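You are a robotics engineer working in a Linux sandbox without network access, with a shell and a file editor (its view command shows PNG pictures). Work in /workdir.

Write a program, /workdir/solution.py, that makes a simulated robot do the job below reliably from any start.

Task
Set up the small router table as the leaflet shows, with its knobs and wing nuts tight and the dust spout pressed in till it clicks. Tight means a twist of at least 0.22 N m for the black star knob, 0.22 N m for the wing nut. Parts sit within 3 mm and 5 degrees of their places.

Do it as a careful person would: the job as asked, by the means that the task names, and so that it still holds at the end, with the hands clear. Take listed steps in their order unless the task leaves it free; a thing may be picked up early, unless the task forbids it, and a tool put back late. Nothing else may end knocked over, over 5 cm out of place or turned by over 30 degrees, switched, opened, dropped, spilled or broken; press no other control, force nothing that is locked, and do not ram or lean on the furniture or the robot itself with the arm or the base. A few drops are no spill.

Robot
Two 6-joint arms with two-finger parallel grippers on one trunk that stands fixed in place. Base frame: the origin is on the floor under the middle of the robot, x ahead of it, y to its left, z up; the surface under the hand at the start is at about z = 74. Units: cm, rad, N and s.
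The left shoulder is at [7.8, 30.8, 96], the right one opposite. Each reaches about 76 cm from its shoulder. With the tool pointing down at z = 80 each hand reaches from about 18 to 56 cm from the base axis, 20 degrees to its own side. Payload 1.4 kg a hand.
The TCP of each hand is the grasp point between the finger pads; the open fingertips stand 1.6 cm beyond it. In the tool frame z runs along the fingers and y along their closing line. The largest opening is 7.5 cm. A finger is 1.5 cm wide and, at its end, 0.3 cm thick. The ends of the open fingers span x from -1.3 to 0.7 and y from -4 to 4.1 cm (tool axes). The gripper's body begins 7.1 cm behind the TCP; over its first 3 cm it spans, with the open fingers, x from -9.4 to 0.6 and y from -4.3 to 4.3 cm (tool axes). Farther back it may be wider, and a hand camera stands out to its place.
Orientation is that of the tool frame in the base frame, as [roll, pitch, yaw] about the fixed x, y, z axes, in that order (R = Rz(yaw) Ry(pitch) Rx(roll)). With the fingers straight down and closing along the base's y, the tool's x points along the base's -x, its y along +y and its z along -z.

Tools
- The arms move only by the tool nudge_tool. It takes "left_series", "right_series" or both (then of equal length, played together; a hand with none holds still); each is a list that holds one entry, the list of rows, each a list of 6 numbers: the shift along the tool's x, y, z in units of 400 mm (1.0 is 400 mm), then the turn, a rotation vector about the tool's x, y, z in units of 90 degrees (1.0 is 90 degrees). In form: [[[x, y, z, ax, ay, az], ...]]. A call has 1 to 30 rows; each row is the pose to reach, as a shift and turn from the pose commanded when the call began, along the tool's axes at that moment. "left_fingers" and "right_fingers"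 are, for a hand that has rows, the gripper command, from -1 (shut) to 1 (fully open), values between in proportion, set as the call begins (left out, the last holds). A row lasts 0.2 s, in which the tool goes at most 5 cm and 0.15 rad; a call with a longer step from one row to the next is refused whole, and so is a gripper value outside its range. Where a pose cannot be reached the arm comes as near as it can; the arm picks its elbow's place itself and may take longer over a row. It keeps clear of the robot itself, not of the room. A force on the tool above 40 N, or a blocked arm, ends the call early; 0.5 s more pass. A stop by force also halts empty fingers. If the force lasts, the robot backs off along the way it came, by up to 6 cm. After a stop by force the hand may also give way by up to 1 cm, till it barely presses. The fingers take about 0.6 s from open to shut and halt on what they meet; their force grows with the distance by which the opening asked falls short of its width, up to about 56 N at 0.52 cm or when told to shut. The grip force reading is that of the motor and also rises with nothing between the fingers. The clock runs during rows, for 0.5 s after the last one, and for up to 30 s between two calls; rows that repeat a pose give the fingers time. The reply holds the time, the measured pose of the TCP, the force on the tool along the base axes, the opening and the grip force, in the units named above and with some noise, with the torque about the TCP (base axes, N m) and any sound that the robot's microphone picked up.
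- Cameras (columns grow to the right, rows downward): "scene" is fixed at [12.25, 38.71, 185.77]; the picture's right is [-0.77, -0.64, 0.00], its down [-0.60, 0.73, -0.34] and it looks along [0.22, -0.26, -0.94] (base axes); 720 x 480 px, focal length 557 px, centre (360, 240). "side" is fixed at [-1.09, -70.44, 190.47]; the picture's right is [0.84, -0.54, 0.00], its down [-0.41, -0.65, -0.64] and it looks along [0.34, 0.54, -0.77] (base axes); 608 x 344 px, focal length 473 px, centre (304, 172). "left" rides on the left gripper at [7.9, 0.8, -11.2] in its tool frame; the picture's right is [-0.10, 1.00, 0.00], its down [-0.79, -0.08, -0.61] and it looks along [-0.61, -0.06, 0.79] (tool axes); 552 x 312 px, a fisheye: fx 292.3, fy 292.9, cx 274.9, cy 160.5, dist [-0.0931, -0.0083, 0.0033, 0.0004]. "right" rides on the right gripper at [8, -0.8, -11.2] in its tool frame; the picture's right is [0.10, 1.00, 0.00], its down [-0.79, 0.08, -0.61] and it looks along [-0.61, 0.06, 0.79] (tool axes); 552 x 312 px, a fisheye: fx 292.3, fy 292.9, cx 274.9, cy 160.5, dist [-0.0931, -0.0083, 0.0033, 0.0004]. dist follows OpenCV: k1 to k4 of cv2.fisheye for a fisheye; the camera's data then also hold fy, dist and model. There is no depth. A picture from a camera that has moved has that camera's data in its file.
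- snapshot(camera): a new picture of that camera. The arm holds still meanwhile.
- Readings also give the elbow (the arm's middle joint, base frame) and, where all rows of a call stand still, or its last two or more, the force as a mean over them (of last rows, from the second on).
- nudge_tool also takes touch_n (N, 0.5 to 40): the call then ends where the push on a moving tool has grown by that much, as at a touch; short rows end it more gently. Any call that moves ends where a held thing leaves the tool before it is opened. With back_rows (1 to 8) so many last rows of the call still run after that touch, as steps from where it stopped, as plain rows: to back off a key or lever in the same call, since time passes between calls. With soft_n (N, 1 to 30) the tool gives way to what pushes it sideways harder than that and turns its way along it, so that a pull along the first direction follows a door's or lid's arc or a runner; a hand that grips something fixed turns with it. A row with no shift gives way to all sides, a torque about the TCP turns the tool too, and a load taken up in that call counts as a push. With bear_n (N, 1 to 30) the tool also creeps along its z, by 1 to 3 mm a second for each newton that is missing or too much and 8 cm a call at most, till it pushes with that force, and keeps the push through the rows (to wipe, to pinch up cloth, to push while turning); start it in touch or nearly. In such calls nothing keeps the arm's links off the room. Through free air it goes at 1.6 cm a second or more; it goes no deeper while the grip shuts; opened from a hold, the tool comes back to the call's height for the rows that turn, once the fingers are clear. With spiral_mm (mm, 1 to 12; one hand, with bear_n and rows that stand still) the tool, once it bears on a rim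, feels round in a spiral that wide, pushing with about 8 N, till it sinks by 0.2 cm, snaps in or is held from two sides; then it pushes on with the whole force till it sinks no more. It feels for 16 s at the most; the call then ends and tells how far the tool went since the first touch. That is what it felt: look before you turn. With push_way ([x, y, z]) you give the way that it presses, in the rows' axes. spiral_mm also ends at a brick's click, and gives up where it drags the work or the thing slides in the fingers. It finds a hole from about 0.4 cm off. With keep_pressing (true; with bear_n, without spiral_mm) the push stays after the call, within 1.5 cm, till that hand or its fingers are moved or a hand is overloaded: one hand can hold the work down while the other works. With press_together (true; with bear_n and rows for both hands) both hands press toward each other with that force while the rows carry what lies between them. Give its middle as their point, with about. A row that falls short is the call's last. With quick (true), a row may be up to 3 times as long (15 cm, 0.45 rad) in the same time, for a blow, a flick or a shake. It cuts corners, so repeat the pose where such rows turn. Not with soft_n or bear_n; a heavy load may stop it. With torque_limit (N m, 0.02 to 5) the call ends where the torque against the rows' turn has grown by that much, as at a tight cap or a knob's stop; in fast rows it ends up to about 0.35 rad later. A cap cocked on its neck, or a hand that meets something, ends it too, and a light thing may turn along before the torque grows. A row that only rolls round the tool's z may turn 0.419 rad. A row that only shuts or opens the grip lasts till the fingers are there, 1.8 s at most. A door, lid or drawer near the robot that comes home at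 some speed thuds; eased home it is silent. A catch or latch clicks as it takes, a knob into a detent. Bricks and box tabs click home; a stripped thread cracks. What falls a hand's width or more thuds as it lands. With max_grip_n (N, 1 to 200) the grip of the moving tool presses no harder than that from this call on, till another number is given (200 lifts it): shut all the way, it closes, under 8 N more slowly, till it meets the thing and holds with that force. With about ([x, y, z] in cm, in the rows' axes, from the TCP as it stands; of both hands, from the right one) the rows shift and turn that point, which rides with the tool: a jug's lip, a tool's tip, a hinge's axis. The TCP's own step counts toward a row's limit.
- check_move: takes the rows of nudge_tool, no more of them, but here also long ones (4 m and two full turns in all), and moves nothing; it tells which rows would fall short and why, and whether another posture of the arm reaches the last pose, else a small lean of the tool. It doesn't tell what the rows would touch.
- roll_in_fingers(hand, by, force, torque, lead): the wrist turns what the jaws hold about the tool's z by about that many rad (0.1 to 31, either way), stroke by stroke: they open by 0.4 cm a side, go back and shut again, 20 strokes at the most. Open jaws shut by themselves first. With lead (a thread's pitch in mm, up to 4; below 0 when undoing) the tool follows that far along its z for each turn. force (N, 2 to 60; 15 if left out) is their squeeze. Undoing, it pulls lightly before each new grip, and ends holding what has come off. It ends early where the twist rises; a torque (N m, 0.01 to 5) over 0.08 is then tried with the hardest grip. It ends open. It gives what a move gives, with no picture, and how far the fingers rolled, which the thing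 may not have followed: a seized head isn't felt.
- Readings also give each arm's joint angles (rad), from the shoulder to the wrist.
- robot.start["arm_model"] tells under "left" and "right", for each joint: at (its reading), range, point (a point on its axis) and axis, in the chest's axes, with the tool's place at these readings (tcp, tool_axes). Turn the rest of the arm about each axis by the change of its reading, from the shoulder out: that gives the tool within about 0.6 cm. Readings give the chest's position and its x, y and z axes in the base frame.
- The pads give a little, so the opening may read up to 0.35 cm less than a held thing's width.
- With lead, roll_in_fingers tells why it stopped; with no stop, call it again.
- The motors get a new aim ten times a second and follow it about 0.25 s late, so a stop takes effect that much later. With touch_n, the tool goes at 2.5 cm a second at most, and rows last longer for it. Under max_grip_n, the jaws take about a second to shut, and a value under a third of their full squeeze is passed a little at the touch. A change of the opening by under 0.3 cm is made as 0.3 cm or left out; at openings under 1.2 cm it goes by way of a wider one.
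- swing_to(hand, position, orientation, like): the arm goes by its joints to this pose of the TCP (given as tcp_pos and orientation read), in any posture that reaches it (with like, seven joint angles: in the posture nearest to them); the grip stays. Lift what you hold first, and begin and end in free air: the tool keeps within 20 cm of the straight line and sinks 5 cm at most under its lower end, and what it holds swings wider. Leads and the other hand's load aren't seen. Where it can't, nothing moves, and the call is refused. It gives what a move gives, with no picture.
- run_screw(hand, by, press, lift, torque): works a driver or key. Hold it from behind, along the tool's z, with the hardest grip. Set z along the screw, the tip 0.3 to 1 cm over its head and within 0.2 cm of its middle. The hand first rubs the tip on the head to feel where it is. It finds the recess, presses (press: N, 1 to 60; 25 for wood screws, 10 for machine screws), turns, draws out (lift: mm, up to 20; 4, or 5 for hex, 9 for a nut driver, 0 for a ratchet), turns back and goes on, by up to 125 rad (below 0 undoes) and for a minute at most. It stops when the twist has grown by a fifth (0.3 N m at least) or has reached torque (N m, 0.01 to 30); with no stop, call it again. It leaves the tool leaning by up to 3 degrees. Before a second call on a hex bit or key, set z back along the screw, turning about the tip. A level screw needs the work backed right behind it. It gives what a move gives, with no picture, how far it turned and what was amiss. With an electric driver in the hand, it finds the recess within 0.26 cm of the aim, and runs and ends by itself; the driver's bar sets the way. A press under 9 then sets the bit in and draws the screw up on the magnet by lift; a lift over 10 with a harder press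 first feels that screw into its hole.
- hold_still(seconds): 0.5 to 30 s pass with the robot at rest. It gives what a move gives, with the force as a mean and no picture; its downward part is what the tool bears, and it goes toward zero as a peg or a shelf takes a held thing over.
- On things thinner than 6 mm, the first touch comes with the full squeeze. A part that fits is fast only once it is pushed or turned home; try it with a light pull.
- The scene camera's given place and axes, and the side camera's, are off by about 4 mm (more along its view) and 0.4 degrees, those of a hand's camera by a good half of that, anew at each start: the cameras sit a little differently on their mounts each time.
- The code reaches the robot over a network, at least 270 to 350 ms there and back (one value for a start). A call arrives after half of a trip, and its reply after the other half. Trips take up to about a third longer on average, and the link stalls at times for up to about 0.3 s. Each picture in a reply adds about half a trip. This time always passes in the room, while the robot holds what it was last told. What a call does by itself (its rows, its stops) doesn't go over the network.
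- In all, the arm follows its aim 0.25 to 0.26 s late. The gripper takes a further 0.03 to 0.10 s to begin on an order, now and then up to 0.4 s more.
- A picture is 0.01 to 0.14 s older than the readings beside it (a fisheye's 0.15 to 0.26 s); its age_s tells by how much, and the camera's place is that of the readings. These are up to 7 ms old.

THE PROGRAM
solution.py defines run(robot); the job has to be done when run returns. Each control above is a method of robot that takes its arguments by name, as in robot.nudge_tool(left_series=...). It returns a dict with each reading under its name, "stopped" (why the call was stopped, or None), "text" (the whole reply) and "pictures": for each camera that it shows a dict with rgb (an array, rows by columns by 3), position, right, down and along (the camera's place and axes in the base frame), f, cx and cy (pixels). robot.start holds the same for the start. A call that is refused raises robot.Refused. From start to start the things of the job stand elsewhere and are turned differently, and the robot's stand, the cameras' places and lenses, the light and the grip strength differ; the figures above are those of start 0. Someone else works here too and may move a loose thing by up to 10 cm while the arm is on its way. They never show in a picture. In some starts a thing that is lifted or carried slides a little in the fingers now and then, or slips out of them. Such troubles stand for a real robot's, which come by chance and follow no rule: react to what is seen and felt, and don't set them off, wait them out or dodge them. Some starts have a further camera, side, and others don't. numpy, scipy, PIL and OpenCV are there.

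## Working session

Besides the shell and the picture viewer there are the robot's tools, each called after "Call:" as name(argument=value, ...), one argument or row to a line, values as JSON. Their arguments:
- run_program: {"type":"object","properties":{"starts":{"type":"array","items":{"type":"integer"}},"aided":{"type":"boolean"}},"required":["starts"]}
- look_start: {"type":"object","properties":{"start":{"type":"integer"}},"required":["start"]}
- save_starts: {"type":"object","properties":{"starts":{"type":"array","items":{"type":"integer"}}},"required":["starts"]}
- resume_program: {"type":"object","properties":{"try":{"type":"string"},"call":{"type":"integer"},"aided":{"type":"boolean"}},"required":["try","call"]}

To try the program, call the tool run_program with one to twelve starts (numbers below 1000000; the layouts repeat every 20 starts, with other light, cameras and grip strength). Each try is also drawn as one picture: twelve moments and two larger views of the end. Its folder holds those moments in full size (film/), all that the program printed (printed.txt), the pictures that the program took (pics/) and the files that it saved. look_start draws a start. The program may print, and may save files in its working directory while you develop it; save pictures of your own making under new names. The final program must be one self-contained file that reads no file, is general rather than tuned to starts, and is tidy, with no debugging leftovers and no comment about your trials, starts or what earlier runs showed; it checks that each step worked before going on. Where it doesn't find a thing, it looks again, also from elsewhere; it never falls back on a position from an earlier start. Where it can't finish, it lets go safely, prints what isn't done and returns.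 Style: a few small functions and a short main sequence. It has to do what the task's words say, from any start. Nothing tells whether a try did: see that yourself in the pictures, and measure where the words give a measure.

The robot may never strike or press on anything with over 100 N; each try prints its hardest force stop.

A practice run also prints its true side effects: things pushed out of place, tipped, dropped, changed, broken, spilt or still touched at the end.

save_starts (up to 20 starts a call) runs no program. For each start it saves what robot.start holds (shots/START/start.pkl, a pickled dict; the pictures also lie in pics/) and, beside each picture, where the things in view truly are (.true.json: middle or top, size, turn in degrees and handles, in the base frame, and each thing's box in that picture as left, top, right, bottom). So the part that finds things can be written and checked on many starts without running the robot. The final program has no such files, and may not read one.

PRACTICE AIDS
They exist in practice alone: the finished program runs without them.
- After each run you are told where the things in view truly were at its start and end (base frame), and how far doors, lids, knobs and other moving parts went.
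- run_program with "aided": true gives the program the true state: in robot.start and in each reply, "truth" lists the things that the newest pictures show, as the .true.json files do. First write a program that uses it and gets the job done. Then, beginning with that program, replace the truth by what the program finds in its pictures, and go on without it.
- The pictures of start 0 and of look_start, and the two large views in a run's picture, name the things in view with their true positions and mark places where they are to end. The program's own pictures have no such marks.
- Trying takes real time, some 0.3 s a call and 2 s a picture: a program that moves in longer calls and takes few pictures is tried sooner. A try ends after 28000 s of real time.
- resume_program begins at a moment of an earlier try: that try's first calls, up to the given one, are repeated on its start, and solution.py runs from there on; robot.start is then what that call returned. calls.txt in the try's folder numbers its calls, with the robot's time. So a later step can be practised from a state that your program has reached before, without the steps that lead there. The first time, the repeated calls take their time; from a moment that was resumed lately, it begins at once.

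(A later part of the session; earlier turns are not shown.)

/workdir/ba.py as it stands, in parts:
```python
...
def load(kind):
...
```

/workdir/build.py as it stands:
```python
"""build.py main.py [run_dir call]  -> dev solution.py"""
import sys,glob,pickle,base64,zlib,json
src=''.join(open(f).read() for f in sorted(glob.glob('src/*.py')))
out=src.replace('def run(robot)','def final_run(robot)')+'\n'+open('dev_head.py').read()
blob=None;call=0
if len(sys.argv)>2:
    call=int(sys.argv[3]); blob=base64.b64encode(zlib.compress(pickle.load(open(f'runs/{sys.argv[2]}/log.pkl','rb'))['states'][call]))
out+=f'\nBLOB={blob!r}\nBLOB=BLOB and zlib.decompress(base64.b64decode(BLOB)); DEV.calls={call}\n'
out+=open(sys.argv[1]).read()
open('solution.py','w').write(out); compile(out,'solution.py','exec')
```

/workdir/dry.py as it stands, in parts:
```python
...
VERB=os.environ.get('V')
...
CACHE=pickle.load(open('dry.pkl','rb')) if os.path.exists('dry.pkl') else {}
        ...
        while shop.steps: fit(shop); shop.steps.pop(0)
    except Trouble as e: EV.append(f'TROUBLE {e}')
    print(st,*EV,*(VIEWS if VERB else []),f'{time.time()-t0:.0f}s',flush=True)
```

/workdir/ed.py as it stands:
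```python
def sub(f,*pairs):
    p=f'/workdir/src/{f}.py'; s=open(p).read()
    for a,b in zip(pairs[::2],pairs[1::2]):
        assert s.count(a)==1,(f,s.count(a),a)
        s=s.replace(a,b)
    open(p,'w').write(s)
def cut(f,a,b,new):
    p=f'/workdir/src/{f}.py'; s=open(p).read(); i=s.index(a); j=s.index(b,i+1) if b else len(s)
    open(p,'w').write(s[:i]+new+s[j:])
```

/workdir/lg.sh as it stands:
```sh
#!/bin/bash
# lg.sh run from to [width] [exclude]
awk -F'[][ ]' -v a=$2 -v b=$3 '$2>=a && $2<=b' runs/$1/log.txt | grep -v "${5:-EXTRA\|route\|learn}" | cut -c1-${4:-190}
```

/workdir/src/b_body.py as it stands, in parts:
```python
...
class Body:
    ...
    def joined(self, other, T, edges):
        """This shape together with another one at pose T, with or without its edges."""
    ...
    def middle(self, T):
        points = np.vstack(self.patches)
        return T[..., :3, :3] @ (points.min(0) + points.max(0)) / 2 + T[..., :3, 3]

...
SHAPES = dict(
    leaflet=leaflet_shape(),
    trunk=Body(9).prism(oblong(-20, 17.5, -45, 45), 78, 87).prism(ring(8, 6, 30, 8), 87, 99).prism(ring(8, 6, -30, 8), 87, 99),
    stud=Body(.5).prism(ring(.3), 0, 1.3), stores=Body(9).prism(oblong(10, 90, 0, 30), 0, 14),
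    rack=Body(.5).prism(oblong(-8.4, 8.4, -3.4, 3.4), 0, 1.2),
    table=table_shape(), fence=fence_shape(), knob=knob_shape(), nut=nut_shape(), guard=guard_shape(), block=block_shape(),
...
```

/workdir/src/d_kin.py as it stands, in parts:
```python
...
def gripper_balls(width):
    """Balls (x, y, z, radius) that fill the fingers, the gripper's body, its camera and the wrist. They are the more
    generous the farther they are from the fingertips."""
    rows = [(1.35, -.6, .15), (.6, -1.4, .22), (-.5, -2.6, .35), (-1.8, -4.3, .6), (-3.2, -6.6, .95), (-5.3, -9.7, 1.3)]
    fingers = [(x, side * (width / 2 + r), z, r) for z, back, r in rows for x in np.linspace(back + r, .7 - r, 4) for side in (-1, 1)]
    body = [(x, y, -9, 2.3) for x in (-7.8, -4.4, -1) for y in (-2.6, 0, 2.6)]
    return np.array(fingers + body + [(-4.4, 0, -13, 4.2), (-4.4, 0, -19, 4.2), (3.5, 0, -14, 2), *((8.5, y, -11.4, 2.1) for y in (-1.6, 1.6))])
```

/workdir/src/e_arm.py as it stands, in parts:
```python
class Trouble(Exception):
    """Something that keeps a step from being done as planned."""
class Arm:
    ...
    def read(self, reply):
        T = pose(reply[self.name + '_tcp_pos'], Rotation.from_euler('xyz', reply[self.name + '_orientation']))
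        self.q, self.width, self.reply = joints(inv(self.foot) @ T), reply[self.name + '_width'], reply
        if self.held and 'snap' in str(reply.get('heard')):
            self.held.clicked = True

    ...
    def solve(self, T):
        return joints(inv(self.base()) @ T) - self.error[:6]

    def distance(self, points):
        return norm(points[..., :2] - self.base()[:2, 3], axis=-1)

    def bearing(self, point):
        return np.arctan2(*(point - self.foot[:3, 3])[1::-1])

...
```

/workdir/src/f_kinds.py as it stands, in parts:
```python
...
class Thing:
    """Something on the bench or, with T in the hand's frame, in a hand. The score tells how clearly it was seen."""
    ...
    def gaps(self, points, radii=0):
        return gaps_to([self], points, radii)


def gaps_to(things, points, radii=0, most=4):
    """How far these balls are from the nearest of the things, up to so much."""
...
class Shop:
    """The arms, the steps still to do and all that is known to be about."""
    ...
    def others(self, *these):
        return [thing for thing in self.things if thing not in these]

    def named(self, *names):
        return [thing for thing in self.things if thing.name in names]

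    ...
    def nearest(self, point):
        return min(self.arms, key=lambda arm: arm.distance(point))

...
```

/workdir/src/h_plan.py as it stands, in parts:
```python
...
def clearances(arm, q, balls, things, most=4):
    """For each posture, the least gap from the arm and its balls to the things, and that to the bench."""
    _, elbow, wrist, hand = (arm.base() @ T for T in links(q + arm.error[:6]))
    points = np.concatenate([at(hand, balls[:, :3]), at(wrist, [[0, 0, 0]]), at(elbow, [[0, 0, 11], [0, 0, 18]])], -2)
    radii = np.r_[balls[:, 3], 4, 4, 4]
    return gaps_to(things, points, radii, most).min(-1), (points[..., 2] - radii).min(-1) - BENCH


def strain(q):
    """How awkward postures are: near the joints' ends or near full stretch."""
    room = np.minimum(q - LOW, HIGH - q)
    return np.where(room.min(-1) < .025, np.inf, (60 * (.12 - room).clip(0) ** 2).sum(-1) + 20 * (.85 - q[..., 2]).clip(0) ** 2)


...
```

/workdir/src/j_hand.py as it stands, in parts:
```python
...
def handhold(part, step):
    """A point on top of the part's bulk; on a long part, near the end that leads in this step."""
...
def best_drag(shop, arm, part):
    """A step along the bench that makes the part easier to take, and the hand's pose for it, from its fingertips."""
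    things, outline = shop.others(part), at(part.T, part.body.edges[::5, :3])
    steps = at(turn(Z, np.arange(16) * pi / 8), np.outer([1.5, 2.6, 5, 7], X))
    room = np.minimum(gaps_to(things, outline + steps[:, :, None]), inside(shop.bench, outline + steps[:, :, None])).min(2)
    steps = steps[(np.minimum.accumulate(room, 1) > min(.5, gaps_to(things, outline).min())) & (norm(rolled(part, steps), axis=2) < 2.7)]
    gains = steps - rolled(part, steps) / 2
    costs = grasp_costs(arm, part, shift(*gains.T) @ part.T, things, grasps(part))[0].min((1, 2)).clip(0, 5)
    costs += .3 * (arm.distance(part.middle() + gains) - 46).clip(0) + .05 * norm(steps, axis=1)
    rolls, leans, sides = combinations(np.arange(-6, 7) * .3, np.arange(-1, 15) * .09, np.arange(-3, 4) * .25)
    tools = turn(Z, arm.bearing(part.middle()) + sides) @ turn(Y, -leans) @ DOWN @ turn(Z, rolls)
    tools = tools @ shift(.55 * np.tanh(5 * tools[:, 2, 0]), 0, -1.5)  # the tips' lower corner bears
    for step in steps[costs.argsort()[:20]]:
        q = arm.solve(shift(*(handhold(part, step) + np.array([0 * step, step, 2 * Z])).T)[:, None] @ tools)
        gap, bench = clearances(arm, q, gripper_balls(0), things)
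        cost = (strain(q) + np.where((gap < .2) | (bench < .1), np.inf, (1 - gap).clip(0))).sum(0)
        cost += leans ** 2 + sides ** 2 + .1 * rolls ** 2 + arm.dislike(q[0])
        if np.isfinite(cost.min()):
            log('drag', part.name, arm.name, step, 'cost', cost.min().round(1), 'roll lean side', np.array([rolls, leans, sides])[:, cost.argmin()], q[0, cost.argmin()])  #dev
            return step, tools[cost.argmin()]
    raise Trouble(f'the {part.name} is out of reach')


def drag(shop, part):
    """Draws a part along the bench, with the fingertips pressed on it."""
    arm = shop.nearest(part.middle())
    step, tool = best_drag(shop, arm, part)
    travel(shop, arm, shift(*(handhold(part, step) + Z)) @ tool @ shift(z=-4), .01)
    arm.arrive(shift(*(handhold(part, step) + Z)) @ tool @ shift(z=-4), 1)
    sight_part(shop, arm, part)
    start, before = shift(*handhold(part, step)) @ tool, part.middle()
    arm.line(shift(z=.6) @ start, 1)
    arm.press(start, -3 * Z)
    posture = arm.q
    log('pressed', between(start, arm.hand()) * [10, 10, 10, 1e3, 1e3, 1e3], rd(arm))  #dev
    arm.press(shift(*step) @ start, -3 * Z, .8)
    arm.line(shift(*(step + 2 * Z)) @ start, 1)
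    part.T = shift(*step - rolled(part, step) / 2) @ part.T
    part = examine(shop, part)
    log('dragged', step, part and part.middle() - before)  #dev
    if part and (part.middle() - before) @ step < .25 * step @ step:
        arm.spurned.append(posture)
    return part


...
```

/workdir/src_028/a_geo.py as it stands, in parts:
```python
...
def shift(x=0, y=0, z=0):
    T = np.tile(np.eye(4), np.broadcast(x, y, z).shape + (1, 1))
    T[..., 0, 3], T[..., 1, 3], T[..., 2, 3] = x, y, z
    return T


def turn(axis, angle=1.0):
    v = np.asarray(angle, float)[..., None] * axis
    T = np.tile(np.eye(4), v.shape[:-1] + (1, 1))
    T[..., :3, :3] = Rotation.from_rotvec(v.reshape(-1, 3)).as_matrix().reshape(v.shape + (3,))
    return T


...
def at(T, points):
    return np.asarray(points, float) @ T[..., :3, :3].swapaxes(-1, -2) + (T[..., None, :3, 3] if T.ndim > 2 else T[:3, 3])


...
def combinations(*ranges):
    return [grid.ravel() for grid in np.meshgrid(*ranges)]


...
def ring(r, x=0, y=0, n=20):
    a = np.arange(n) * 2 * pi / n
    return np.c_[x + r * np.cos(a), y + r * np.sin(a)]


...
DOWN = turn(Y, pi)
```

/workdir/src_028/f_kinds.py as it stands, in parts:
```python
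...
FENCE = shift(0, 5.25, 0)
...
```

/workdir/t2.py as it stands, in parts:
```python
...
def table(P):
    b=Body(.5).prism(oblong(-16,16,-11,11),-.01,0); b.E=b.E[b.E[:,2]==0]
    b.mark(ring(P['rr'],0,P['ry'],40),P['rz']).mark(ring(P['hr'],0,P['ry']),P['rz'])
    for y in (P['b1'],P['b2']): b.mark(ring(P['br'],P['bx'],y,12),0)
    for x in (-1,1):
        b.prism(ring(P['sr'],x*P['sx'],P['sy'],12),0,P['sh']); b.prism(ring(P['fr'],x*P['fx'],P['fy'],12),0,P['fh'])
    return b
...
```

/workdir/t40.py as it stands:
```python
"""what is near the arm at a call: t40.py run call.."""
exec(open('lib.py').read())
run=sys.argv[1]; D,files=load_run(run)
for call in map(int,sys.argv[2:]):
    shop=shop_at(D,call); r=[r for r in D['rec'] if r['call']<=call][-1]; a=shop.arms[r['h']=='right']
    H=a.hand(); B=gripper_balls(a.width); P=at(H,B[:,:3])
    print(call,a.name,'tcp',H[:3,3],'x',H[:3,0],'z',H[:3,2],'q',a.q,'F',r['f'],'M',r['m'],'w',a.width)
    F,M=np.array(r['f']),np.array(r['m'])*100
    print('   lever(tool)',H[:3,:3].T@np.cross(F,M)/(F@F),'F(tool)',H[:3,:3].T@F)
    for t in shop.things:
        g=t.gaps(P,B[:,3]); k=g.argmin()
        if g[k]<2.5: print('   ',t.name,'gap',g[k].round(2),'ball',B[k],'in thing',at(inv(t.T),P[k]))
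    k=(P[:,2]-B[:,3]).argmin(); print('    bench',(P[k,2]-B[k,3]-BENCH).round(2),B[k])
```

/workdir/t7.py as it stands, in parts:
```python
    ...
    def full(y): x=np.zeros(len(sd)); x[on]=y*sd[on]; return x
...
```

```bash
cd /workdir && ./lg.sh 028_start2 128 200 210 'EXTRA|learn|route|noted' | head -60; python3 t40.py 028_start2 139 140 | cut -c1-200
```

```text
[128 450] part washer share 0.86 moved [-1.    0.83  1.27 -2.62 -0.85 -0.75] truth [2.12 0.32 1.51] tilt 2.7/0 yaw -0.5/-54.0
[128 450] learn left 0.4 [  0.     0.     1.52 -43.01 -18.01  -0.  ]
[129 452]    follow left 3 miss [-0.3   0.85 -0.79  3.83  5.72  2.35]
[130 454]    follow left 4 miss [-4.98  0.86 -0.38  7.74 20.04 -0.69]
[130 454] pressed [-4.98  0.86 -0.38  7.74 20.04 -0.69] F [0.6, 0.1, 7.5] M [0.0, 0.05, 0.07] w 0.0 lag [ -8.  45.  27. -31.  29.  11.]
[131 456]    follow left 6 miss [  1.56  -5.23   0.   -14.47  -4.51  -5.69]
[132 458]    follow left 5 miss [-0.22  0.37  0.89  4.25  3.2  -0.37]
[132 458] examine washer [49.59 18.05 74.55]
[132 458] route left [48.17 18.7  90.9 ] len 69.0 gap [-0.53  3.61] -0.1
[133 464]    follow left 24 miss [-0.53 -0.77 -0.62 -1.59  3.94  0.07]
[134 464]    noted washer [50.32 17.33 74.41] 0.77 [0.9  0.78] [3.21 1.33 0.05] tilt 0.1/0 yaw 0.0/-54.0
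[134 464] plan washer [50.32 17.33] 16 cost 2.8 left first 0.6 to goal 0.7 lean 10.0 10.0
[134 464] route left [50.16 15.98 79.75] len 69.0 gap [4.   0.61] 1.0
[136 475]    follow left 25 miss [-4.1   2.06 -3.8   8.72 14.11  3.22]
[137 475] part washer share 0.85 moved [-0.71  0.18  0.38  0.13 -0.03 -0.01] truth [2.5  1.5  0.43] tilt 0.1/0 yaw 0.0/-54.0
[137 475] learn left 0.0 [ 0.    0.    0.43  1.21 -2.07 -0.  ]
[138 477]    follow left 2 miss [-2.05 -0.34 -2.87  4.44 12.83  1.49]
[139 477] part washer share 0.79 moved [-0.16 -0.09  0.09  0.12 -0.05  0.01] truth [2.33 1.4  0.49] tilt 0.3/0 yaw 0.0/-54.0
[139 477] learn left 0.0 [ 0.    0.    0.49  3.29 -2.98 -0.  ]
[140 480]    follow left 4 miss [-0.23 -1.94  7.65 -0.97  1.18 -3.27]
[141 481] grip washer 0.0 F [0.5, -1.1, 7.2] M [0.03, 0.08, 0.01] w 0.0 lag [ 11.  41.  20. -24. -19.  11.]
[143 486]    follow left 6 miss [-0.34 -0.81 -0.83  2.59  2.16  2.94]
[143 486] TROUBLE the fingers missed the washer
[147 490] route left [ 10.66  56.95 101.99] len 102.0 gap [1.13 4.  ] 1.4
[149 499]    follow left 36 miss [ 0.14 -1.28 -0.95 -5.64 -0.44  3.2 ]
[150 499] table seen scene 0.92 [-0.03 -0.01 -0.06  0.   -0.    0.  ]
[150 499]    noted washer [50.41 17.29 74.4 ] 0.87 [0.87 1.  ] [ 2.1  -0.11 -0.01] tilt 0.0/0 yaw 0.1/-57.0
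[150 499]    noted block [29.27 -7.73 75.79] 0.79 [0.8  0.99] [ 1.68  1.75 -0.09] tilt 0.3/0 yaw 142.1/-37.0
[150 499]    noted rack [ 47.81 -13.28  74.58] 0.76 [0.82 0.9 ] None
[150 499]    noted riser [37.73 71.29 74.59] 0.76 [0.82 0.9 ] [ 3.32 -1.1  -0.05] tilt 0.1/0 yaw 8.2/-172.0
[150 499]    noted nut [ 25.61 -18.24  74.52] 0.72 [0.76 0.92] [ 0.12  0.7  -1.87] tilt 114.0/90 yaw 178.8/177.0
[150 499]    noted featherboard [48.71 61.94 74.6 ] 0.71 [0.83 0.79] [ 3.11 -0.57 -0.01] tilt 0.2/0 yaw -158.5/-158.0
[150 499]    noted nut [ 51.42 -29.48  74.62] 0.66 [0.77 0.8 ] [ 0.06  0.06 -0.82] tilt 90.0/90 yaw -49.9/-52.0
[150 499]    noted spout [62.08 56.07 75.9 ] 0.63 [0.73 0.81] [ 2.77 -1.25  0.03] tilt 94.7/94 yaw -31.6/148.0
[150 499]    noted knob [ 37.08 -11.1   75.17] 0.63 [0.71 0.83] [0.76 0.99 0.  ] tilt 0.1/0 yaw 1.1/-117.0
[150 499]    noted knob [ 32.08 -19.49  75.17] 0.62 [0.68 0.87] [ 0.81  1.11 -0.03] tilt 0.1/0 yaw 49.5/45.0
[150 499]    noted guard [ 53.37 -17.98  75.81] 0.61 [0.64 0.92] [ 0.73 -0.82 -2.95] tilt 0.3/7 yaw -149.3/-151.0
[151 499] table seen side 0.86 [ 0.03 -0.03 -0.03  0.   -0.    0.  ]
[151 499]    noted rack [ 48.2  -13.67  74.59] 0.71 [0.87 0.73] None
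[151 499]    noted washer [56.13 74.78 74.4 ] 0.5 [0.63 0.7 ] [ 59.28 574.82   0.01] tilt 0.0/0 yaw 10.0/-57.0
[151 499] examine washer [50.41 17.29 74.4 ]
[151 499] route left [48.99 17.94 90.76] len 91.0 gap [4.   2.88] 3.1
[153 535]    follow left 32 miss [-1.51  0.22  0.3   5.6   0.09 -1.52]
[154 535]    noted washer [50.57 17.26 74.42] 0.76 [0.89 0.78] [ 3.66 -0.39  0.24] tilt 0.2/0 yaw 9.8/-57.0
[154 535] plan washer [50.57 17.26] 16 cost 3.9 left first 1.5 to goal 0.9 lean 5.0 5.0
[154 535] route left [50.5  17.65 79.85] len 59.0 gap [3.93 0.32] 0.9
[155 543]    follow left 21 miss [ 1.12  1.06 -0.7  -2.81 -1.65  2.85]
[156 543] part washer share 0.79 moved [-0.94  2.21  0.08 -0.08  0.05 -0.07] truth [2.72 1.82 0.33] tilt 0.3/0 yaw 9.7/-57.0
[156 543] learn left 0.0 [ 0.    0.    0.33 -3.95 -2.21  0.  ]
[157 545]    follow left 2 miss [-0.14 -1.07  9.59  2.6  -0.23 -3.67]
[158 545] part washer share 0.76 moved [ 0.31 -1.64  0.36 -0.16  0.09  0.13] truth [3.02 0.2  0.67] tilt 0.4/0 yaw 9.9/-57.0
[158 545] learn left 0.1 [ 0.    0.    0.67 -6.77 -0.67  0.  ]
[159 548]    follow left 6 miss [  0.68   1.69  28.71  22.26 -16.43  21.84]
[160 549] grip washer 0.0 F [-0.2, -0.2, 7.7] M [0.04, 0.08, 0.07] w 0.0 lag [ -2.  45.  24. -31.  27.  12.]
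[161 552] EXTRA {'left hand out of reach, approached as far as the arm can': "row 1 (row 1: the arm can't take that pose from this posture; short by 0.0 cm and 0.052 rad)"}
[161 552] STOP {'left hand out of reach, approached as far as the arm can': "row 1 (row 1: the arm can't take that pose from this posture; short by 0.0 cm and 0.052 rad)"} F [-0.8, -0.6, 1.0] M [-0.04, 0.04, 0.
[164 556]    follow left 6 miss [ 0.07  0.6  -0.62  1.26  3.81 -0.48]
[164 556] TROUBLE the fingers missed the washer
[168 560] route left [ 10.66  56.95 101.99] len 100.0 gap [1.09 4.  ] 1.3
[170 571]    follow left 35 miss [-1.34  3.2   2.68 19.12  3.18 -1.35]
139 left tcp [50.04 16.51 77.75] x [-0.   -0.98 -0.18] z [-0.01  0.18 -0.98] q [-0.28  0.89  1.35  0.94 -0.19 -1.87] F [-0.5, -1.4, 0.9] M [0.01, 0.03, 0.05] w 4.21
   lever(tool) [-1.1   3.21  0.27] F(tool) [ 1.21  0.51 -1.14]
    table gap -0.67 ball [-5.65  3.05 -3.2   0.95] in thing [-5.07 11.28 -0.23]
    leaflet gap -0.1 ball [-0.6  -3.41 -5.3   1.3 ] in thing [  0.82 -10.8    9.01]
    bench 2.15 [ 0.55 -2.25  1.35  0.15]
140 left tcp [50.21 16.73 76.65] x [-0.   -0.98 -0.18] z [ 0.    0.18 -0.98] q [-0.27  0.9   1.38  0.88 -0.19 -1.86] F [-0.8, -0.6, 4.4] M [0.02, -0.24, 0.09] w 4.17
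   lever(tool) [-0.97 -4.92 -0.83] F(tool) [-0.2   0.79 -4.44]
    table gap -1.07 ball [-0.6   3.38 -5.3   1.3 ] in thing [ 0.03 11.23 -0.24]
    leaflet gap -0.18 ball [-0.6  -3.38 -5.3   1.3 ] in thing [  0.59 -10.72   7.95]
    bench 1.07 [0.55 2.23 1.35 0.15]
```

View /workdir/shots/2/pics/000_scene.png

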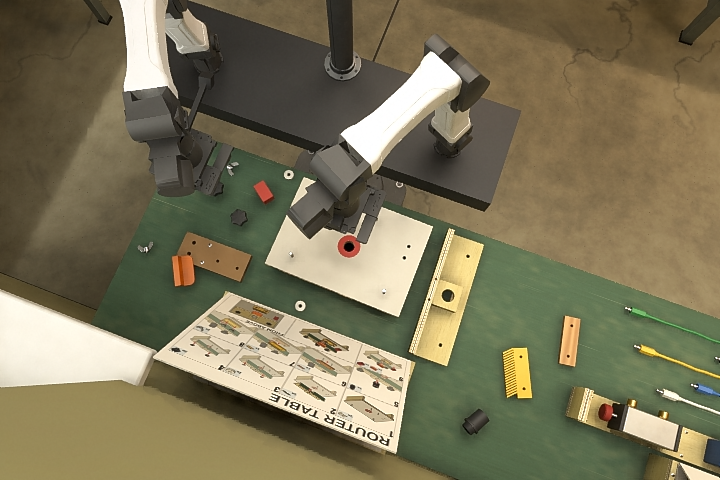

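```bash
cd /workdir && cat > /tmp/e.py <<'EOF'
from ed import *
sub('j_hand','steps = at(turn(Z, np.arange(16) * pi / 8), np.outer([1.5, 2.6, 5, 7], X))','steps = at(turn(Z, np.arange(32) * pi / 16), np.outer([1.3, 2.6, *range(4, 23, 2)], X))',
'''    for step in steps[costs.argsort()[:20]]:
        q = arm.solve(shift(*(handhold(part, step) + np.array([0 * step, step, 2 * Z])).T)[:, None] @ tools)
        gap, bench = clearances(arm, q, gripper_balls(0), things)
''','''    for step in steps[costs.argsort()[:60]]:
        step = step * min(1, 8 / norm(step))
        hands = shift(*(handhold(part, step) + np.array([0 * step, step / 2, step, step + 2 * Z])).T)[:, None] @ tools
        q = arm.solve(np.concatenate([hands, shift(z=1) @ hands[:1] @ shift(z=-4)]))
        gap, bench = clearances(arm, q, gripper_balls(0), things, 1)
''')
sub('j_hand','np.minimum(gaps_to(things, outline + steps[:, :, None]), inside','np.minimum(gaps_to(things, outline + steps[:, :, None], 0, 1), inside')
EOF
PYTHONPATH=. python3 /tmp/e.py; (V=1 timeout 560 python3 -u dry.py 2 5 6 8 10 11 > /tmp/da.txt 2>&1 & V=1 timeout 560 python3 -u dry.py 12 14 15 16 17 19 3 > /tmp/db.txt 2>&1; wait); cat /tmp/da.txt /tmp/db.txt | grep -v "^   plan\|^   haul" | sed 's/ [0-9]*\/[0-9]*//g; s/fenc.*knobl[0-9]*//; s/ [a-z]*!//g' | cut -c1-250
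```

```text
   drag washer left [0. 8. 0.] cost 1.5 roll lean side [ 0.9   0.09 -0.25] [-0.49  1.08  1.05  0.92  0.02  1.07]
   drag washer left [0. 8. 0.] cost 2.2 roll lean side [ 0.6   0.09 -0.75] [-0.33  0.95  1.3   0.82  0.06  1.28]
   drag washer left [0.  1.3 0. ] cost 2.6 roll lean side [ 0.9   0.09 -0.5 ] [-0.17  0.89  1.43  0.74  0.04  1.32]
2 fencl2 fencl2 washl6 DRAG DRAG DRAG TROUBLE the washer is out of reach 44s
   drag nut right [-3.06 -7.39  0.  ] cost 1.3 roll lean side [ 0.9   0.81 -0.25] [0.24 1.35 0.72 0.27 0.16 1.06]
   drag block right [ 1.53 -3.7   0.  ] cost 0.3 roll lean side [-0.3   0.54  0.  ] [ 0.24  1.11  0.97  0.52  0.01 -0.28]
5  spoul11 spoul4 spoul2 risel3 featl3 nutr4 nutl2 DRAG nutr13 nutr4 nutl2 guarr5 guarl3 DRAG blocr8 blocr6 blocl2 39s
   drag spout left [-4.99 -3.33  0.  ] cost 1.0 roll lean side [ 0.    0.99 -0.25] [ 0.23  1.21  1.   -0.03  0.24  0.17]
   drag featherboard left [-7.39 -3.06  0.  ] cost 0.6 roll lean side [-1.5   0.63  0.  ] [ 0.51  1.28  0.83  0.4   0.04 -1.44]
   drag featherboard left [-7.39 -3.06  0.  ] cost 0.2 roll lean side [-0.3   0.45  0.  ] [ 0.46  1.19  0.83  0.66  0.   -0.29]
   drag nut right [-8.  0.  0.] cost 1.0 roll lean side [-0.9   0.81  0.  ] [ 0.44  1.06  1.32 -0.05  0.05 -0.85]
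6  DRAG spoul8 spour4 spoul2 risel3 DRAG DRAG featl2 nutr4 nutl2 DRAG nutr12 nutl4 nutl2 guarr5 guarl3 blocr9 blocr5 blocl2 45s
   drag washer right [-3.06 -7.39  0.  ] cost 1.0 roll lean side [1.2 0.9 0. ] [ 0.24  1.3   0.97 -0.03 -0.07  1.15]
   drag featherboard left [-7.39  3.06  0.  ] cost 1.7 roll lean side [ 1.5   0.99 -0.5 ] [0.33 1.41 0.82 0.   0.47 1.85]
   drag featherboard left [-8.  0.  0.] cost 0.7 roll lean side [0.   0.81 0.  ] [0.34 1.23 0.91 0.18 0.01 0.01]
8  spoul6 spoul4 spoul2 risel6 risel3 DRAG DRAG featl11 featl2 nutr6 nutr4 nutl2 nutr9 nutr4 nutl2 guarr5 guarl3 blocr4 blocl2 28s
   drag spout left [-7.39 -3.06  0.  ] cost 2.9 roll lean side [ 1.2   1.26 -0.75] [ 0.55  1.51  0.68 -0.14  0.83  1.57]
   drag featherboard left [-5.66 -5.66  0.  ] cost 1.2 roll lean side [-1.2   0.99  0.25] [ 0.7   1.39  0.83 -0.06 -0.21 -1.33]
   drag nut right [-4.44 -6.65  0.  ] cost 0.6 roll lean side [-0.9   0.72  0.  ] [ 0.42  1.24  0.89  0.29  0.04 -0.85]
10  DRAG spoul8 spour4 spoul2 risel3 DRAG featl6 featl2 nutr5 nutl2 DRAG nutr9 nutr4 nutl2 guarr5 guarl3 blocr4 blocl2 39s
   drag spout left [-3.92  0.78  0.  ] cost 3.2 roll lean side [ 1.5   1.26 -0.5 ] [ 0.56  1.58  0.62 -0.26  0.55  1.7 ]
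   drag spout left [-3.92  0.78  0.  ] cost 1.5 roll lean side [ 1.5   1.08 -0.25] [ 0.52  1.4   0.84 -0.17  0.21  1.62]
   drag spout left [-3.92  0.78  0.  ] cost 1.2 roll lean side [ 1.2   0.99 -0.25] [ 0.55  1.34  0.84 -0.02  0.2   1.34]
   drag spout left [-3.92  0.78  0.  ] cost 1.0 roll lean side [-1.2   0.9   0.25] [ 0.62  1.29  0.87  0.09 -0.18 -1.34]
   drag featherboard left [-4.44 -6.65  0.  ] cost 0.5 roll lean side [-0.9   0.63  0.  ] [ 0.91  1.22  0.89  0.4   0.04 -0.83]
   drag featherboard left [-5.66 -5.66  0.  ] cost 0.1 roll lean side [0.   0.36 0.  ] [ 0.83  1.17  0.86  0.75 -0.    0.02]
11  DRAG DRAG DRAG DRAG spoul11 spoul4 spoul2 risel3 DRAG DRAG featl2 nutl4 nutl2 nutr5 nutl2 guarl4 blocl6 blocl2 44s
12  spoul7 spoul4 spoul2 risel3 featl3 nutl6 nutr4 nutl2 TROUBLE the nut is out of reach 26s
   drag spout left [-7.85  1.56  0.  ] cost 2.0 roll lean side [ 0.    1.08 -0.25] [0.46 1.4  0.66 0.02 0.27 0.15]
14  DRAG spoul8 spour4 spoul2 risel5 risel3 featl4 nutr6 nutr4 nutl2 nutr8 nutl2 guarr8 guarl3 blocl2 36s
   drag featherboard left [-6.65 -4.44  0.  ] cost 0.5 roll lean side [0.6  0.63 0.  ] [ 0.56  1.25  0.81  0.45 -0.03  0.57]
15  spoul11 spoul4 spoul2 risel3 DRAG featl4 featl2 nutr8 nutr4 nutl2 nutr6 nutr4 nutl2 guarr5 guarl3 blocr6 blocl2 32s
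   drag nut right [-6.65 -4.44  0.  ] cost 0.7 roll lean side [-0.6   0.81  0.  ] [ 0.29  1.29  0.82  0.22  0.03 -0.57]
16  spoul6 spour4 spoul2 risel6 risel3 featl2 nutr6 nutr4 nutl2 DRAG nutr6 nutr4 nutl2 guarl3 blocr6 blocl2 27s
   drag featherboard left [-7.85 -1.56  0.  ] cost 0.7 roll lean side [0.   0.81 0.  ] [ 0.36  1.26  0.86  0.21 -0.01 -0.  ]
17  spoul6 spour4 spoul2 risel5 DRAG featl6 featl2 nutr4 nutl2 nutr6 nutr4 nutl2 guarr5 guarl3 blocr6 blocl2 20s
   drag washer right [-5.66 -5.66  0.  ] cost 1.0 roll lean side [-1.2   0.9   0.25] [ 0.31  1.36  0.83  0.06 -0.18 -1.34]
19  spoul6 spoul4 spoul2 risel3 featl2 nutl6 nutr4 nutl2 nutr10 nutr4 nutl2 guarr8 guarl3 blocr4 blocl2 36s
   drag featherboard left [-7.85 -1.56  0.  ] cost 0.2 roll lean side [0.   0.45 0.  ] [0.44 1.15 0.93 0.61 0.   0.01]
3  spoul6 spoul4 spoul2 risel3 DRAG featl2 nutr6 nutr4 nutl2 nutr6 nutr4 nutl2 guarr5 guarl3 blocr4 blocl2 22s
```

```bash
cd /workdir && cat > map.py <<'EOF'
def draw_map(shop,path,extra=()):
    s=7; im=np.full((int(80*s),int(130*s),3),255,'u1'); P=lambda p:np.c_[(90-p[:,1])*s,(92-p[:,0])*s].astype('i4')
    cv2.polylines(im,[P(shop.bench)],True,(0,150,0))
    for a in shop.arms:
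        for r in (53,66,76): cv2.polylines(im,[P(ring(r,*a.foot[:2,3],n=90))],True,(220,220,220))
    for t in shop.things:
        for c in t.body.corners: cv2.polylines(im,[cv2.convexHull(P(at(t.T,c)))],True,(0,0,0))
        cv2.putText(im,t.name[:5],tuple(int(x) for x in P(t.T[None,:3,3])[0]),0,.4,(0,0,255))
    for p in extra: cv2.circle(im,tuple(int(x) for x in P(p[None])[0]),3,(255,0,0),-1)
    cv2.imwrite(path,im); return im
EOF
sed -i "s/    except Trouble as e: EV.append(f'TROUBLE {e}')/    except Trouble as e: EV.append(f'TROUBLE {e}'); exec(open('map.py').read()); draw_map(shop,f'view\/map{st}.png'); pickle.dump([(t.name,t.T) for t in shop.things],open(f'\/tmp\/th{st}.pkl','wb'))/" dry.py; (python3 dry.py 2 >/dev/null & python3 dry.py 12 > /dev/null; wait); python3 -c "
import cv2,numpy as np
cv2.imwrite('view/map.png',np.vstack([cv2.imread(f'view/map{k}.png')[:520] for k in (2,12)]))"
```

```text
(no output)
```

View /workdir/view/map.png

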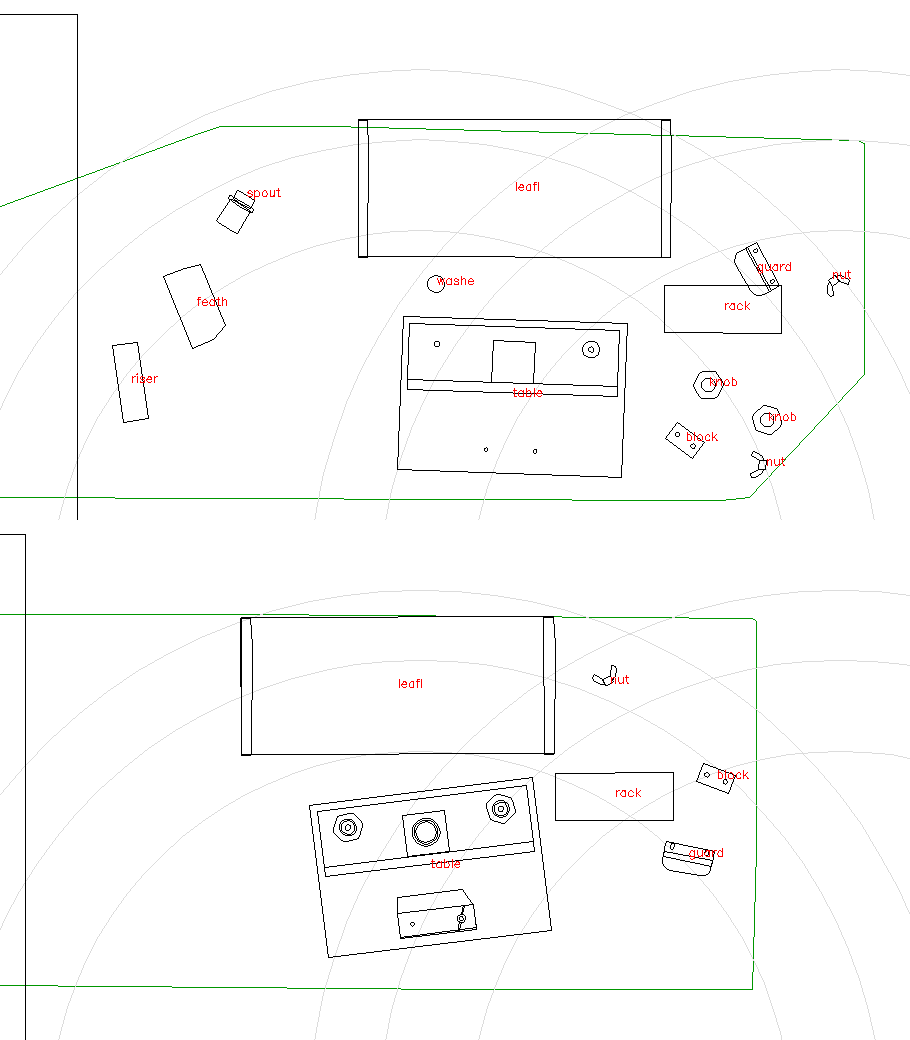

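```bash
cd /workdir && cat > t44.py <<'EOF'
import sys; a=sys.argv[1:]; sys.argv=sys.argv[:1]
exec(open('dry.py').read().split('for st in map')[0])
st=2; S=pickle.load(open(f'shots/{st}/start.pkl','rb')); EV=[]; VERB='1'
shop=Shop(types.SimpleNamespace(start=S)); shop.bench,L,R=CACHE[st]
shop.things=[Thing(n,T) for n,T in pickle.load(open('/tmp/th2.pkl','rb'))]; shop.table=shop.named('table')[0]; shop.table.body=shop.table.body.joined(SHAPES['fence'],FENCE,True)
part=shop.named('washer')[0]; arm=shop.arms[0]; things=shop.others(part)
rolls, leans, sides = combinations(np.arange(-12, 13) * .15, np.arange(-3, 15) * .045, np.arange(-3, 4) * .25)
tools = turn(Z, arm.bearing(part.middle()) + sides) @ turn(Y, -leans) @ DOWN @ turn(Z, rolls)
tools = tools @ shift(.55 * np.tanh(5 * tools[:, 2, 0]), 0, -1.5)
B=gripper_balls(0)
for dy in (-16,-12,-8,-4,0,2,4,6,8,12):
  for dx in (-.7,0,.7):
    H=shift(*part.middle()+[dx,dy,.4])@tools; q=arm.solve(H); gap,bench=clearances(arm,q,B,things); gap[np.isinf(strain(q))|(bench<.1)]=-9; k=gap.argmax()
    P=at(H[k],B[:,:3]); print(dy,dx,gap[k].round(2),np.array([rolls,leans,sides])[:,k],[(t.name,g.min().round(2),B[g.argmin()]) for t in things for g in [t.gaps(P,B[:,3])] if g.min()<1])
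EOF
python3 t44.py | cut -c1-220
```

```text
-16 -0.7 0.64 [ 1.05  0.   -0.5 ] [('table', np.float64(0.72), array([-1. , -2.6, -9. ,  2.3])), ('leaflet', np.float64(0.64), array([-1. ,  2.6, -9. ,  2.3]))]
-16 0 0.66 [ 0.75  0.09 -0.75] [('table', np.float64(0.68), array([-1. , -2.6, -9. ,  2.3])), ('leaflet', np.float64(0.66), array([-1. ,  2.6, -9. ,  2.3]))]
-16 0.7 0.53 [-0.9   0.14  0.75] [('table', np.float64(0.53), array([-1. ,  2.6, -9. ,  2.3])), ('leaflet', np.float64(0.53), array([-1. , -2.6, -9. ,  2.3]))]
-12 -0.7 0.58 [ 1.05  0.   -0.5 ] [('table', np.float64(0.58), array([-1. , -2.6, -9. ,  2.3])), ('leaflet', np.float64(0.64), array([-1. ,  2.6, -9. ,  2.3]))]
-12 0 0.66 [ 0.75  0.09 -0.75] [('table', np.float64(0.67), array([-1. , -2.6, -9. ,  2.3])), ('leaflet', np.float64(0.66), array([-1. ,  2.6, -9. ,  2.3]))]
-12 0.7 0.49 [ 0.75  0.18 -0.75] [('table', np.float64(0.49), array([-1. , -2.6, -9. ,  2.3])), ('leaflet', np.float64(0.7), array([-1. ,  2.6, -9. ,  2.3]))]
-8 -0.7 0.48 [ 0.75  0.   -0.75] [('table', np.float64(0.5), array([-1. , -2.6, -9. ,  2.3])), ('leaflet', np.float64(0.48), array([-7.8,  2.6, -9. ,  2.3]))]
-8 0 0.53 [ 0.75  0.09 -0.75] [('table', np.float64(0.53), array([-1. , -2.6, -9. ,  2.3])), ('leaflet', np.float64(0.66), array([-1. ,  2.6, -9. ,  2.3]))]
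-8 0.7 0.49 [ 0.75  0.18 -0.75] [('table', np.float64(0.49), array([-1. , -2.6, -9. ,  2.3])), ('leaflet', np.float64(0.7), array([-1. ,  2.6, -9. ,  2.3]))]
-4 -0.7 0.36 [1.5 0.  0. ] [('table', np.float64(0.36), array([-1. , -2.6, -9. ,  2.3])), ('leaflet', np.float64(0.48), array([-7.8,  2.6, -9. ,  2.3]))]
-4 0 0.48 [1.8  0.04 0.25] [('table', np.float64(0.55), array([-1. , -2.6, -9. ,  2.3])), ('leaflet', np.float64(0.48), array([-1. ,  2.6, -9. ,  2.3]))]
-4 0.7 0.48 [ 1.05  0.14 -0.5 ] [('table', np.float64(0.48), array([-1. , -2.6, -9. ,  2.3])), ('leaflet', np.float64(0.63), array([-1. ,  2.6, -9. ,  2.3]))]
0 -0.7 0.24 [-0.9  -0.04  0.75] [('table', np.float64(0.24), array([-4.4,  2.6, -9. ,  2.3])), ('leaflet', np.float64(0.25), array([-1. , -2.6, -9. ,  2.3]))]
0 0 0.44 [ 1.05  0.04 -0.5 ] [('table', np.float64(0.46), array([-1. , -2.6, -9. ,  2.3])), ('leaflet', np.float64(0.44), array([-1. ,  2.6, -9. ,  2.3]))]
0 0.7 0.37 [ 0.75  0.14 -0.75] [('table', np.float64(0.59), array([-1. , -2.6, -9. ,  2.3])), ('leaflet', np.float64(0.37), array([-1. ,  2.6, -9. ,  2.3]))]
2 -0.7 0.25 [-0.9  -0.04  0.75] [('table', np.float64(0.39), array([-1. ,  2.6, -9. ,  2.3])), ('leaflet', np.float64(0.25), array([-1. , -2.6, -9. ,  2.3]))]
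2 0 0.39 [ 1.05  0.04 -0.5 ] [('table', np.float64(0.39), array([-1. , -2.6, -9. ,  2.3])), ('leaflet', np.float64(0.43), array([-1. ,  2.6, -9. ,  2.3]))]
2 0.7 0.37 [ 0.75  0.14 -0.75] [('table', np.float64(0.55), array([-1. , -2.6, -9. ,  2.3])), ('leaflet', np.float64(0.37), array([-1. ,  2.6, -9. ,  2.3]))]
4 -0.7 0.33 [-1.8  -0.04  0.  ] [('table', np.float64(0.34), array([-1. ,  2.6, -9. ,  2.3])), ('leaflet', np.float64(0.33), array([-1. , -2.6, -9. ,  2.3]))]
4 0 0.32 [ 0.75  0.04 -0.75] [('table', np.float64(0.44), array([-1. , -2.6, -9. ,  2.3])), ('leaflet', np.float64(0.32), array([-1. ,  2.6, -9. ,  2.3]))]
4 0.7 0.41 [-1.35  0.09  0.5 ] [('table', np.float64(0.41), array([-1. ,  2.6, -9. ,  2.3])), ('leaflet', np.float64(0.5), array([-1. , -2.6, -9. ,  2.3]))]
6 -0.7 0.83 [-1.8   0.45 -0.75] [('table', np.float64(0.83), array([  8.5,   1.6, -11.4,   2.1])), ('leaflet', np.float64(0.91), array([-7.8, -2.6, -9. ,  2.3]))]
6 0 0.75 [-1.8   0.49 -0.75] [('table', np.float64(0.84), array([  8.5,  -1.6, -11.4,   2.1])), ('leaflet', np.float64(0.75), array([-5.65, -0.95, -3.2 ,  0.95]))]
6 0.7 0.84 [-1.8   0.32 -0.25] [('table', np.float64(0.84), array([-1. ,  0. , -9. ,  2.3]))]
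8 -0.7 1.95 [-1.65  0.14  0.  ] []
8 0 1.82 [-1.65  0.18  0.  ] []
8 0.7 1.64 [-1.65  0.22  0.  ] []
12 -0.7 3.22 [-1.8   0.58 -0.75] []
12 0 2.99 [-1.8   0.63 -0.75] []
12 0.7 2.66 [-1.8   0.63 -0.75] []
```

```bash
cd /workdir && cat > /tmp/e.py <<'EOF'
from ed import *
sub('j_hand','np.arange(-1, 15) * .09','np.arange(-1, 22) * .06','(gap < .2) | (bench < .1), np.inf, (1 - gap).clip(0))','(gap < 0) | (bench < .1), np.inf, (1 - gap) ** 2)',
'''            return step, tools[cost.argmin()]
    raise Trouble(f'the {part.name} is out of reach')
''','''            return arm, step, tools[cost.argmin()]
''','''    """A step along the bench that makes the part easier to take, and the hand's pose for it, from its fingertips."""''',
'''    """The arm, a step along the bench that makes the part easier to take, and the hand's pose for it, from its fingertips.
    None if this arm has no way."""''',
'''    arm = shop.nearest(part.middle())
    step, tool = best_drag(shop, arm, part)
''','''    near, far = sorted(shop.arms, key=lambda arm: arm.distance(part.middle()))
    plan = best_drag(shop, near, part) or best_drag(shop, far, part)
    if plan is None:
        raise Trouble(f'the {part.name} is out of reach')
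    arm, step, tool = plan
''')
EOF
PYTHONPATH=. python3 /tmp/e.py; (V=1 timeout 560 python3 -u dry.py 2 > /tmp/da.txt 2>&1 & V=1 timeout 560 python3 -u dry.py 12 > /tmp/db.txt 2>&1; wait); cat /tmp/da.txt /tmp/db.txt | grep -v "^   plan\|^   haul" | sed 's/ [0-9]*\/[0-9]*//g; s/ [a-z]*!//g' | cut -c1-250; python3 build.py e6.py
```

```text
   drag washer left [0. 8. 0.] cost 0.6 roll lean side [1.2  0.06 0.  ] [-0.5   1.11  1.    0.97  0.    1.12]
   drag washer left [0. 8. 0.] cost 1.7 roll lean side [1.8  0.06 0.5 ] [-0.36  0.99  1.25  0.85 -0.03  1.2 ]
   drag washer left [0. 8. 0.] cost 1.9 roll lean side [ 1.2   0.06 -0.25] [-0.18  0.9   1.41  0.77  0.01  1.36]
2 fencl2 fencl2 washl6 DRAG DRAG DRAG washl6 washl3 knobl2 knobl2 spoul7 spoul4 spoul2 risel3 featl4 featl2 nutr6 nutr4 nutl2 nutr5 nutl2 guarr5 guarl3 blocl3 33s
   drag nut left [-7.85  1.56  0.  ] cost 4.5 roll lean side [0.   0.84 0.25] [-0.45  1.47  0.44  0.41 -0.22 -0.21]
12 fencl2 fencl2 washl3 washl3 knobl2 knobl2 spoul7 spoul4 spoul2 risel3 featl3 nutl6 nutr4 nutl2 DRAG nutr9 nutr4 nutl2 guarl3 blocr4 blocl2 26s
```

```bash
cd /workdir && cat > /tmp/e.py <<'EOF'
from ed import *
sub('j_hand','''            return arm, step, tools[cost.argmin()]
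''','''            return cost.min(), step, tools[cost.argmin()]
    return np.inf, None, None
''','''    """The arm, a step along the bench that makes the part easier to take, and the hand's pose for it, from its fingertips.
    None if this arm has no way."""''','''    """A step along the bench that makes the part easier to take: its cost, the step, and the hand's pose from its fingertips."""''',
'''    near, far = sorted(shop.arms, key=lambda arm: arm.distance(part.middle()))
    plan = best_drag(shop, near, part) or best_drag(shop, far, part)
    if plan is None:
        raise Trouble(f'the {part.name} is out of reach')
    arm, step, tool = plan
''','''    plans = [(*best_drag(shop, arm, part), arm) for arm in shop.arms if arm.distance(part.middle()) < 80]
    if all(plan[0] == np.inf for plan in plans):
        raise Trouble(f'the {part.name} is out of reach')
    _, step, tool, arm = min(plans, key=lambda plan: plan[0])
''')
EOF
PYTHONPATH=. python3 /tmp/e.py; V=1 timeout 560 python3 -u dry.py 12 | grep -v "^   plan\|^   haul" | sed 's/ [0-9]*\/[0-9]*//g; s/ [a-z]*!//g' | cut -c1-250; python3 build.py e6.py
```

```text
   drag nut left [-7.85  1.56  0.  ] cost 4.5 roll lean side [0.   0.84 0.25] [-0.45  1.47  0.44  0.41 -0.22 -0.21]
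   drag nut right [-5.66 -5.66  0.  ] cost 1.1 roll lean side [-1.5   0.96  0.  ] [ 0.56  1.38  0.87 -0.07  0.06 -1.45]
12 fencl2 fencl2 washl3 washl3 knobl2 knobl2 spoul7 spoul4 spoul2 risel3 featl3 nutl6 nutr4 nutl2 DRAG DRAG nutr8 nutr4 nutl2 guarl3 blocr4 blocl2 16s
```

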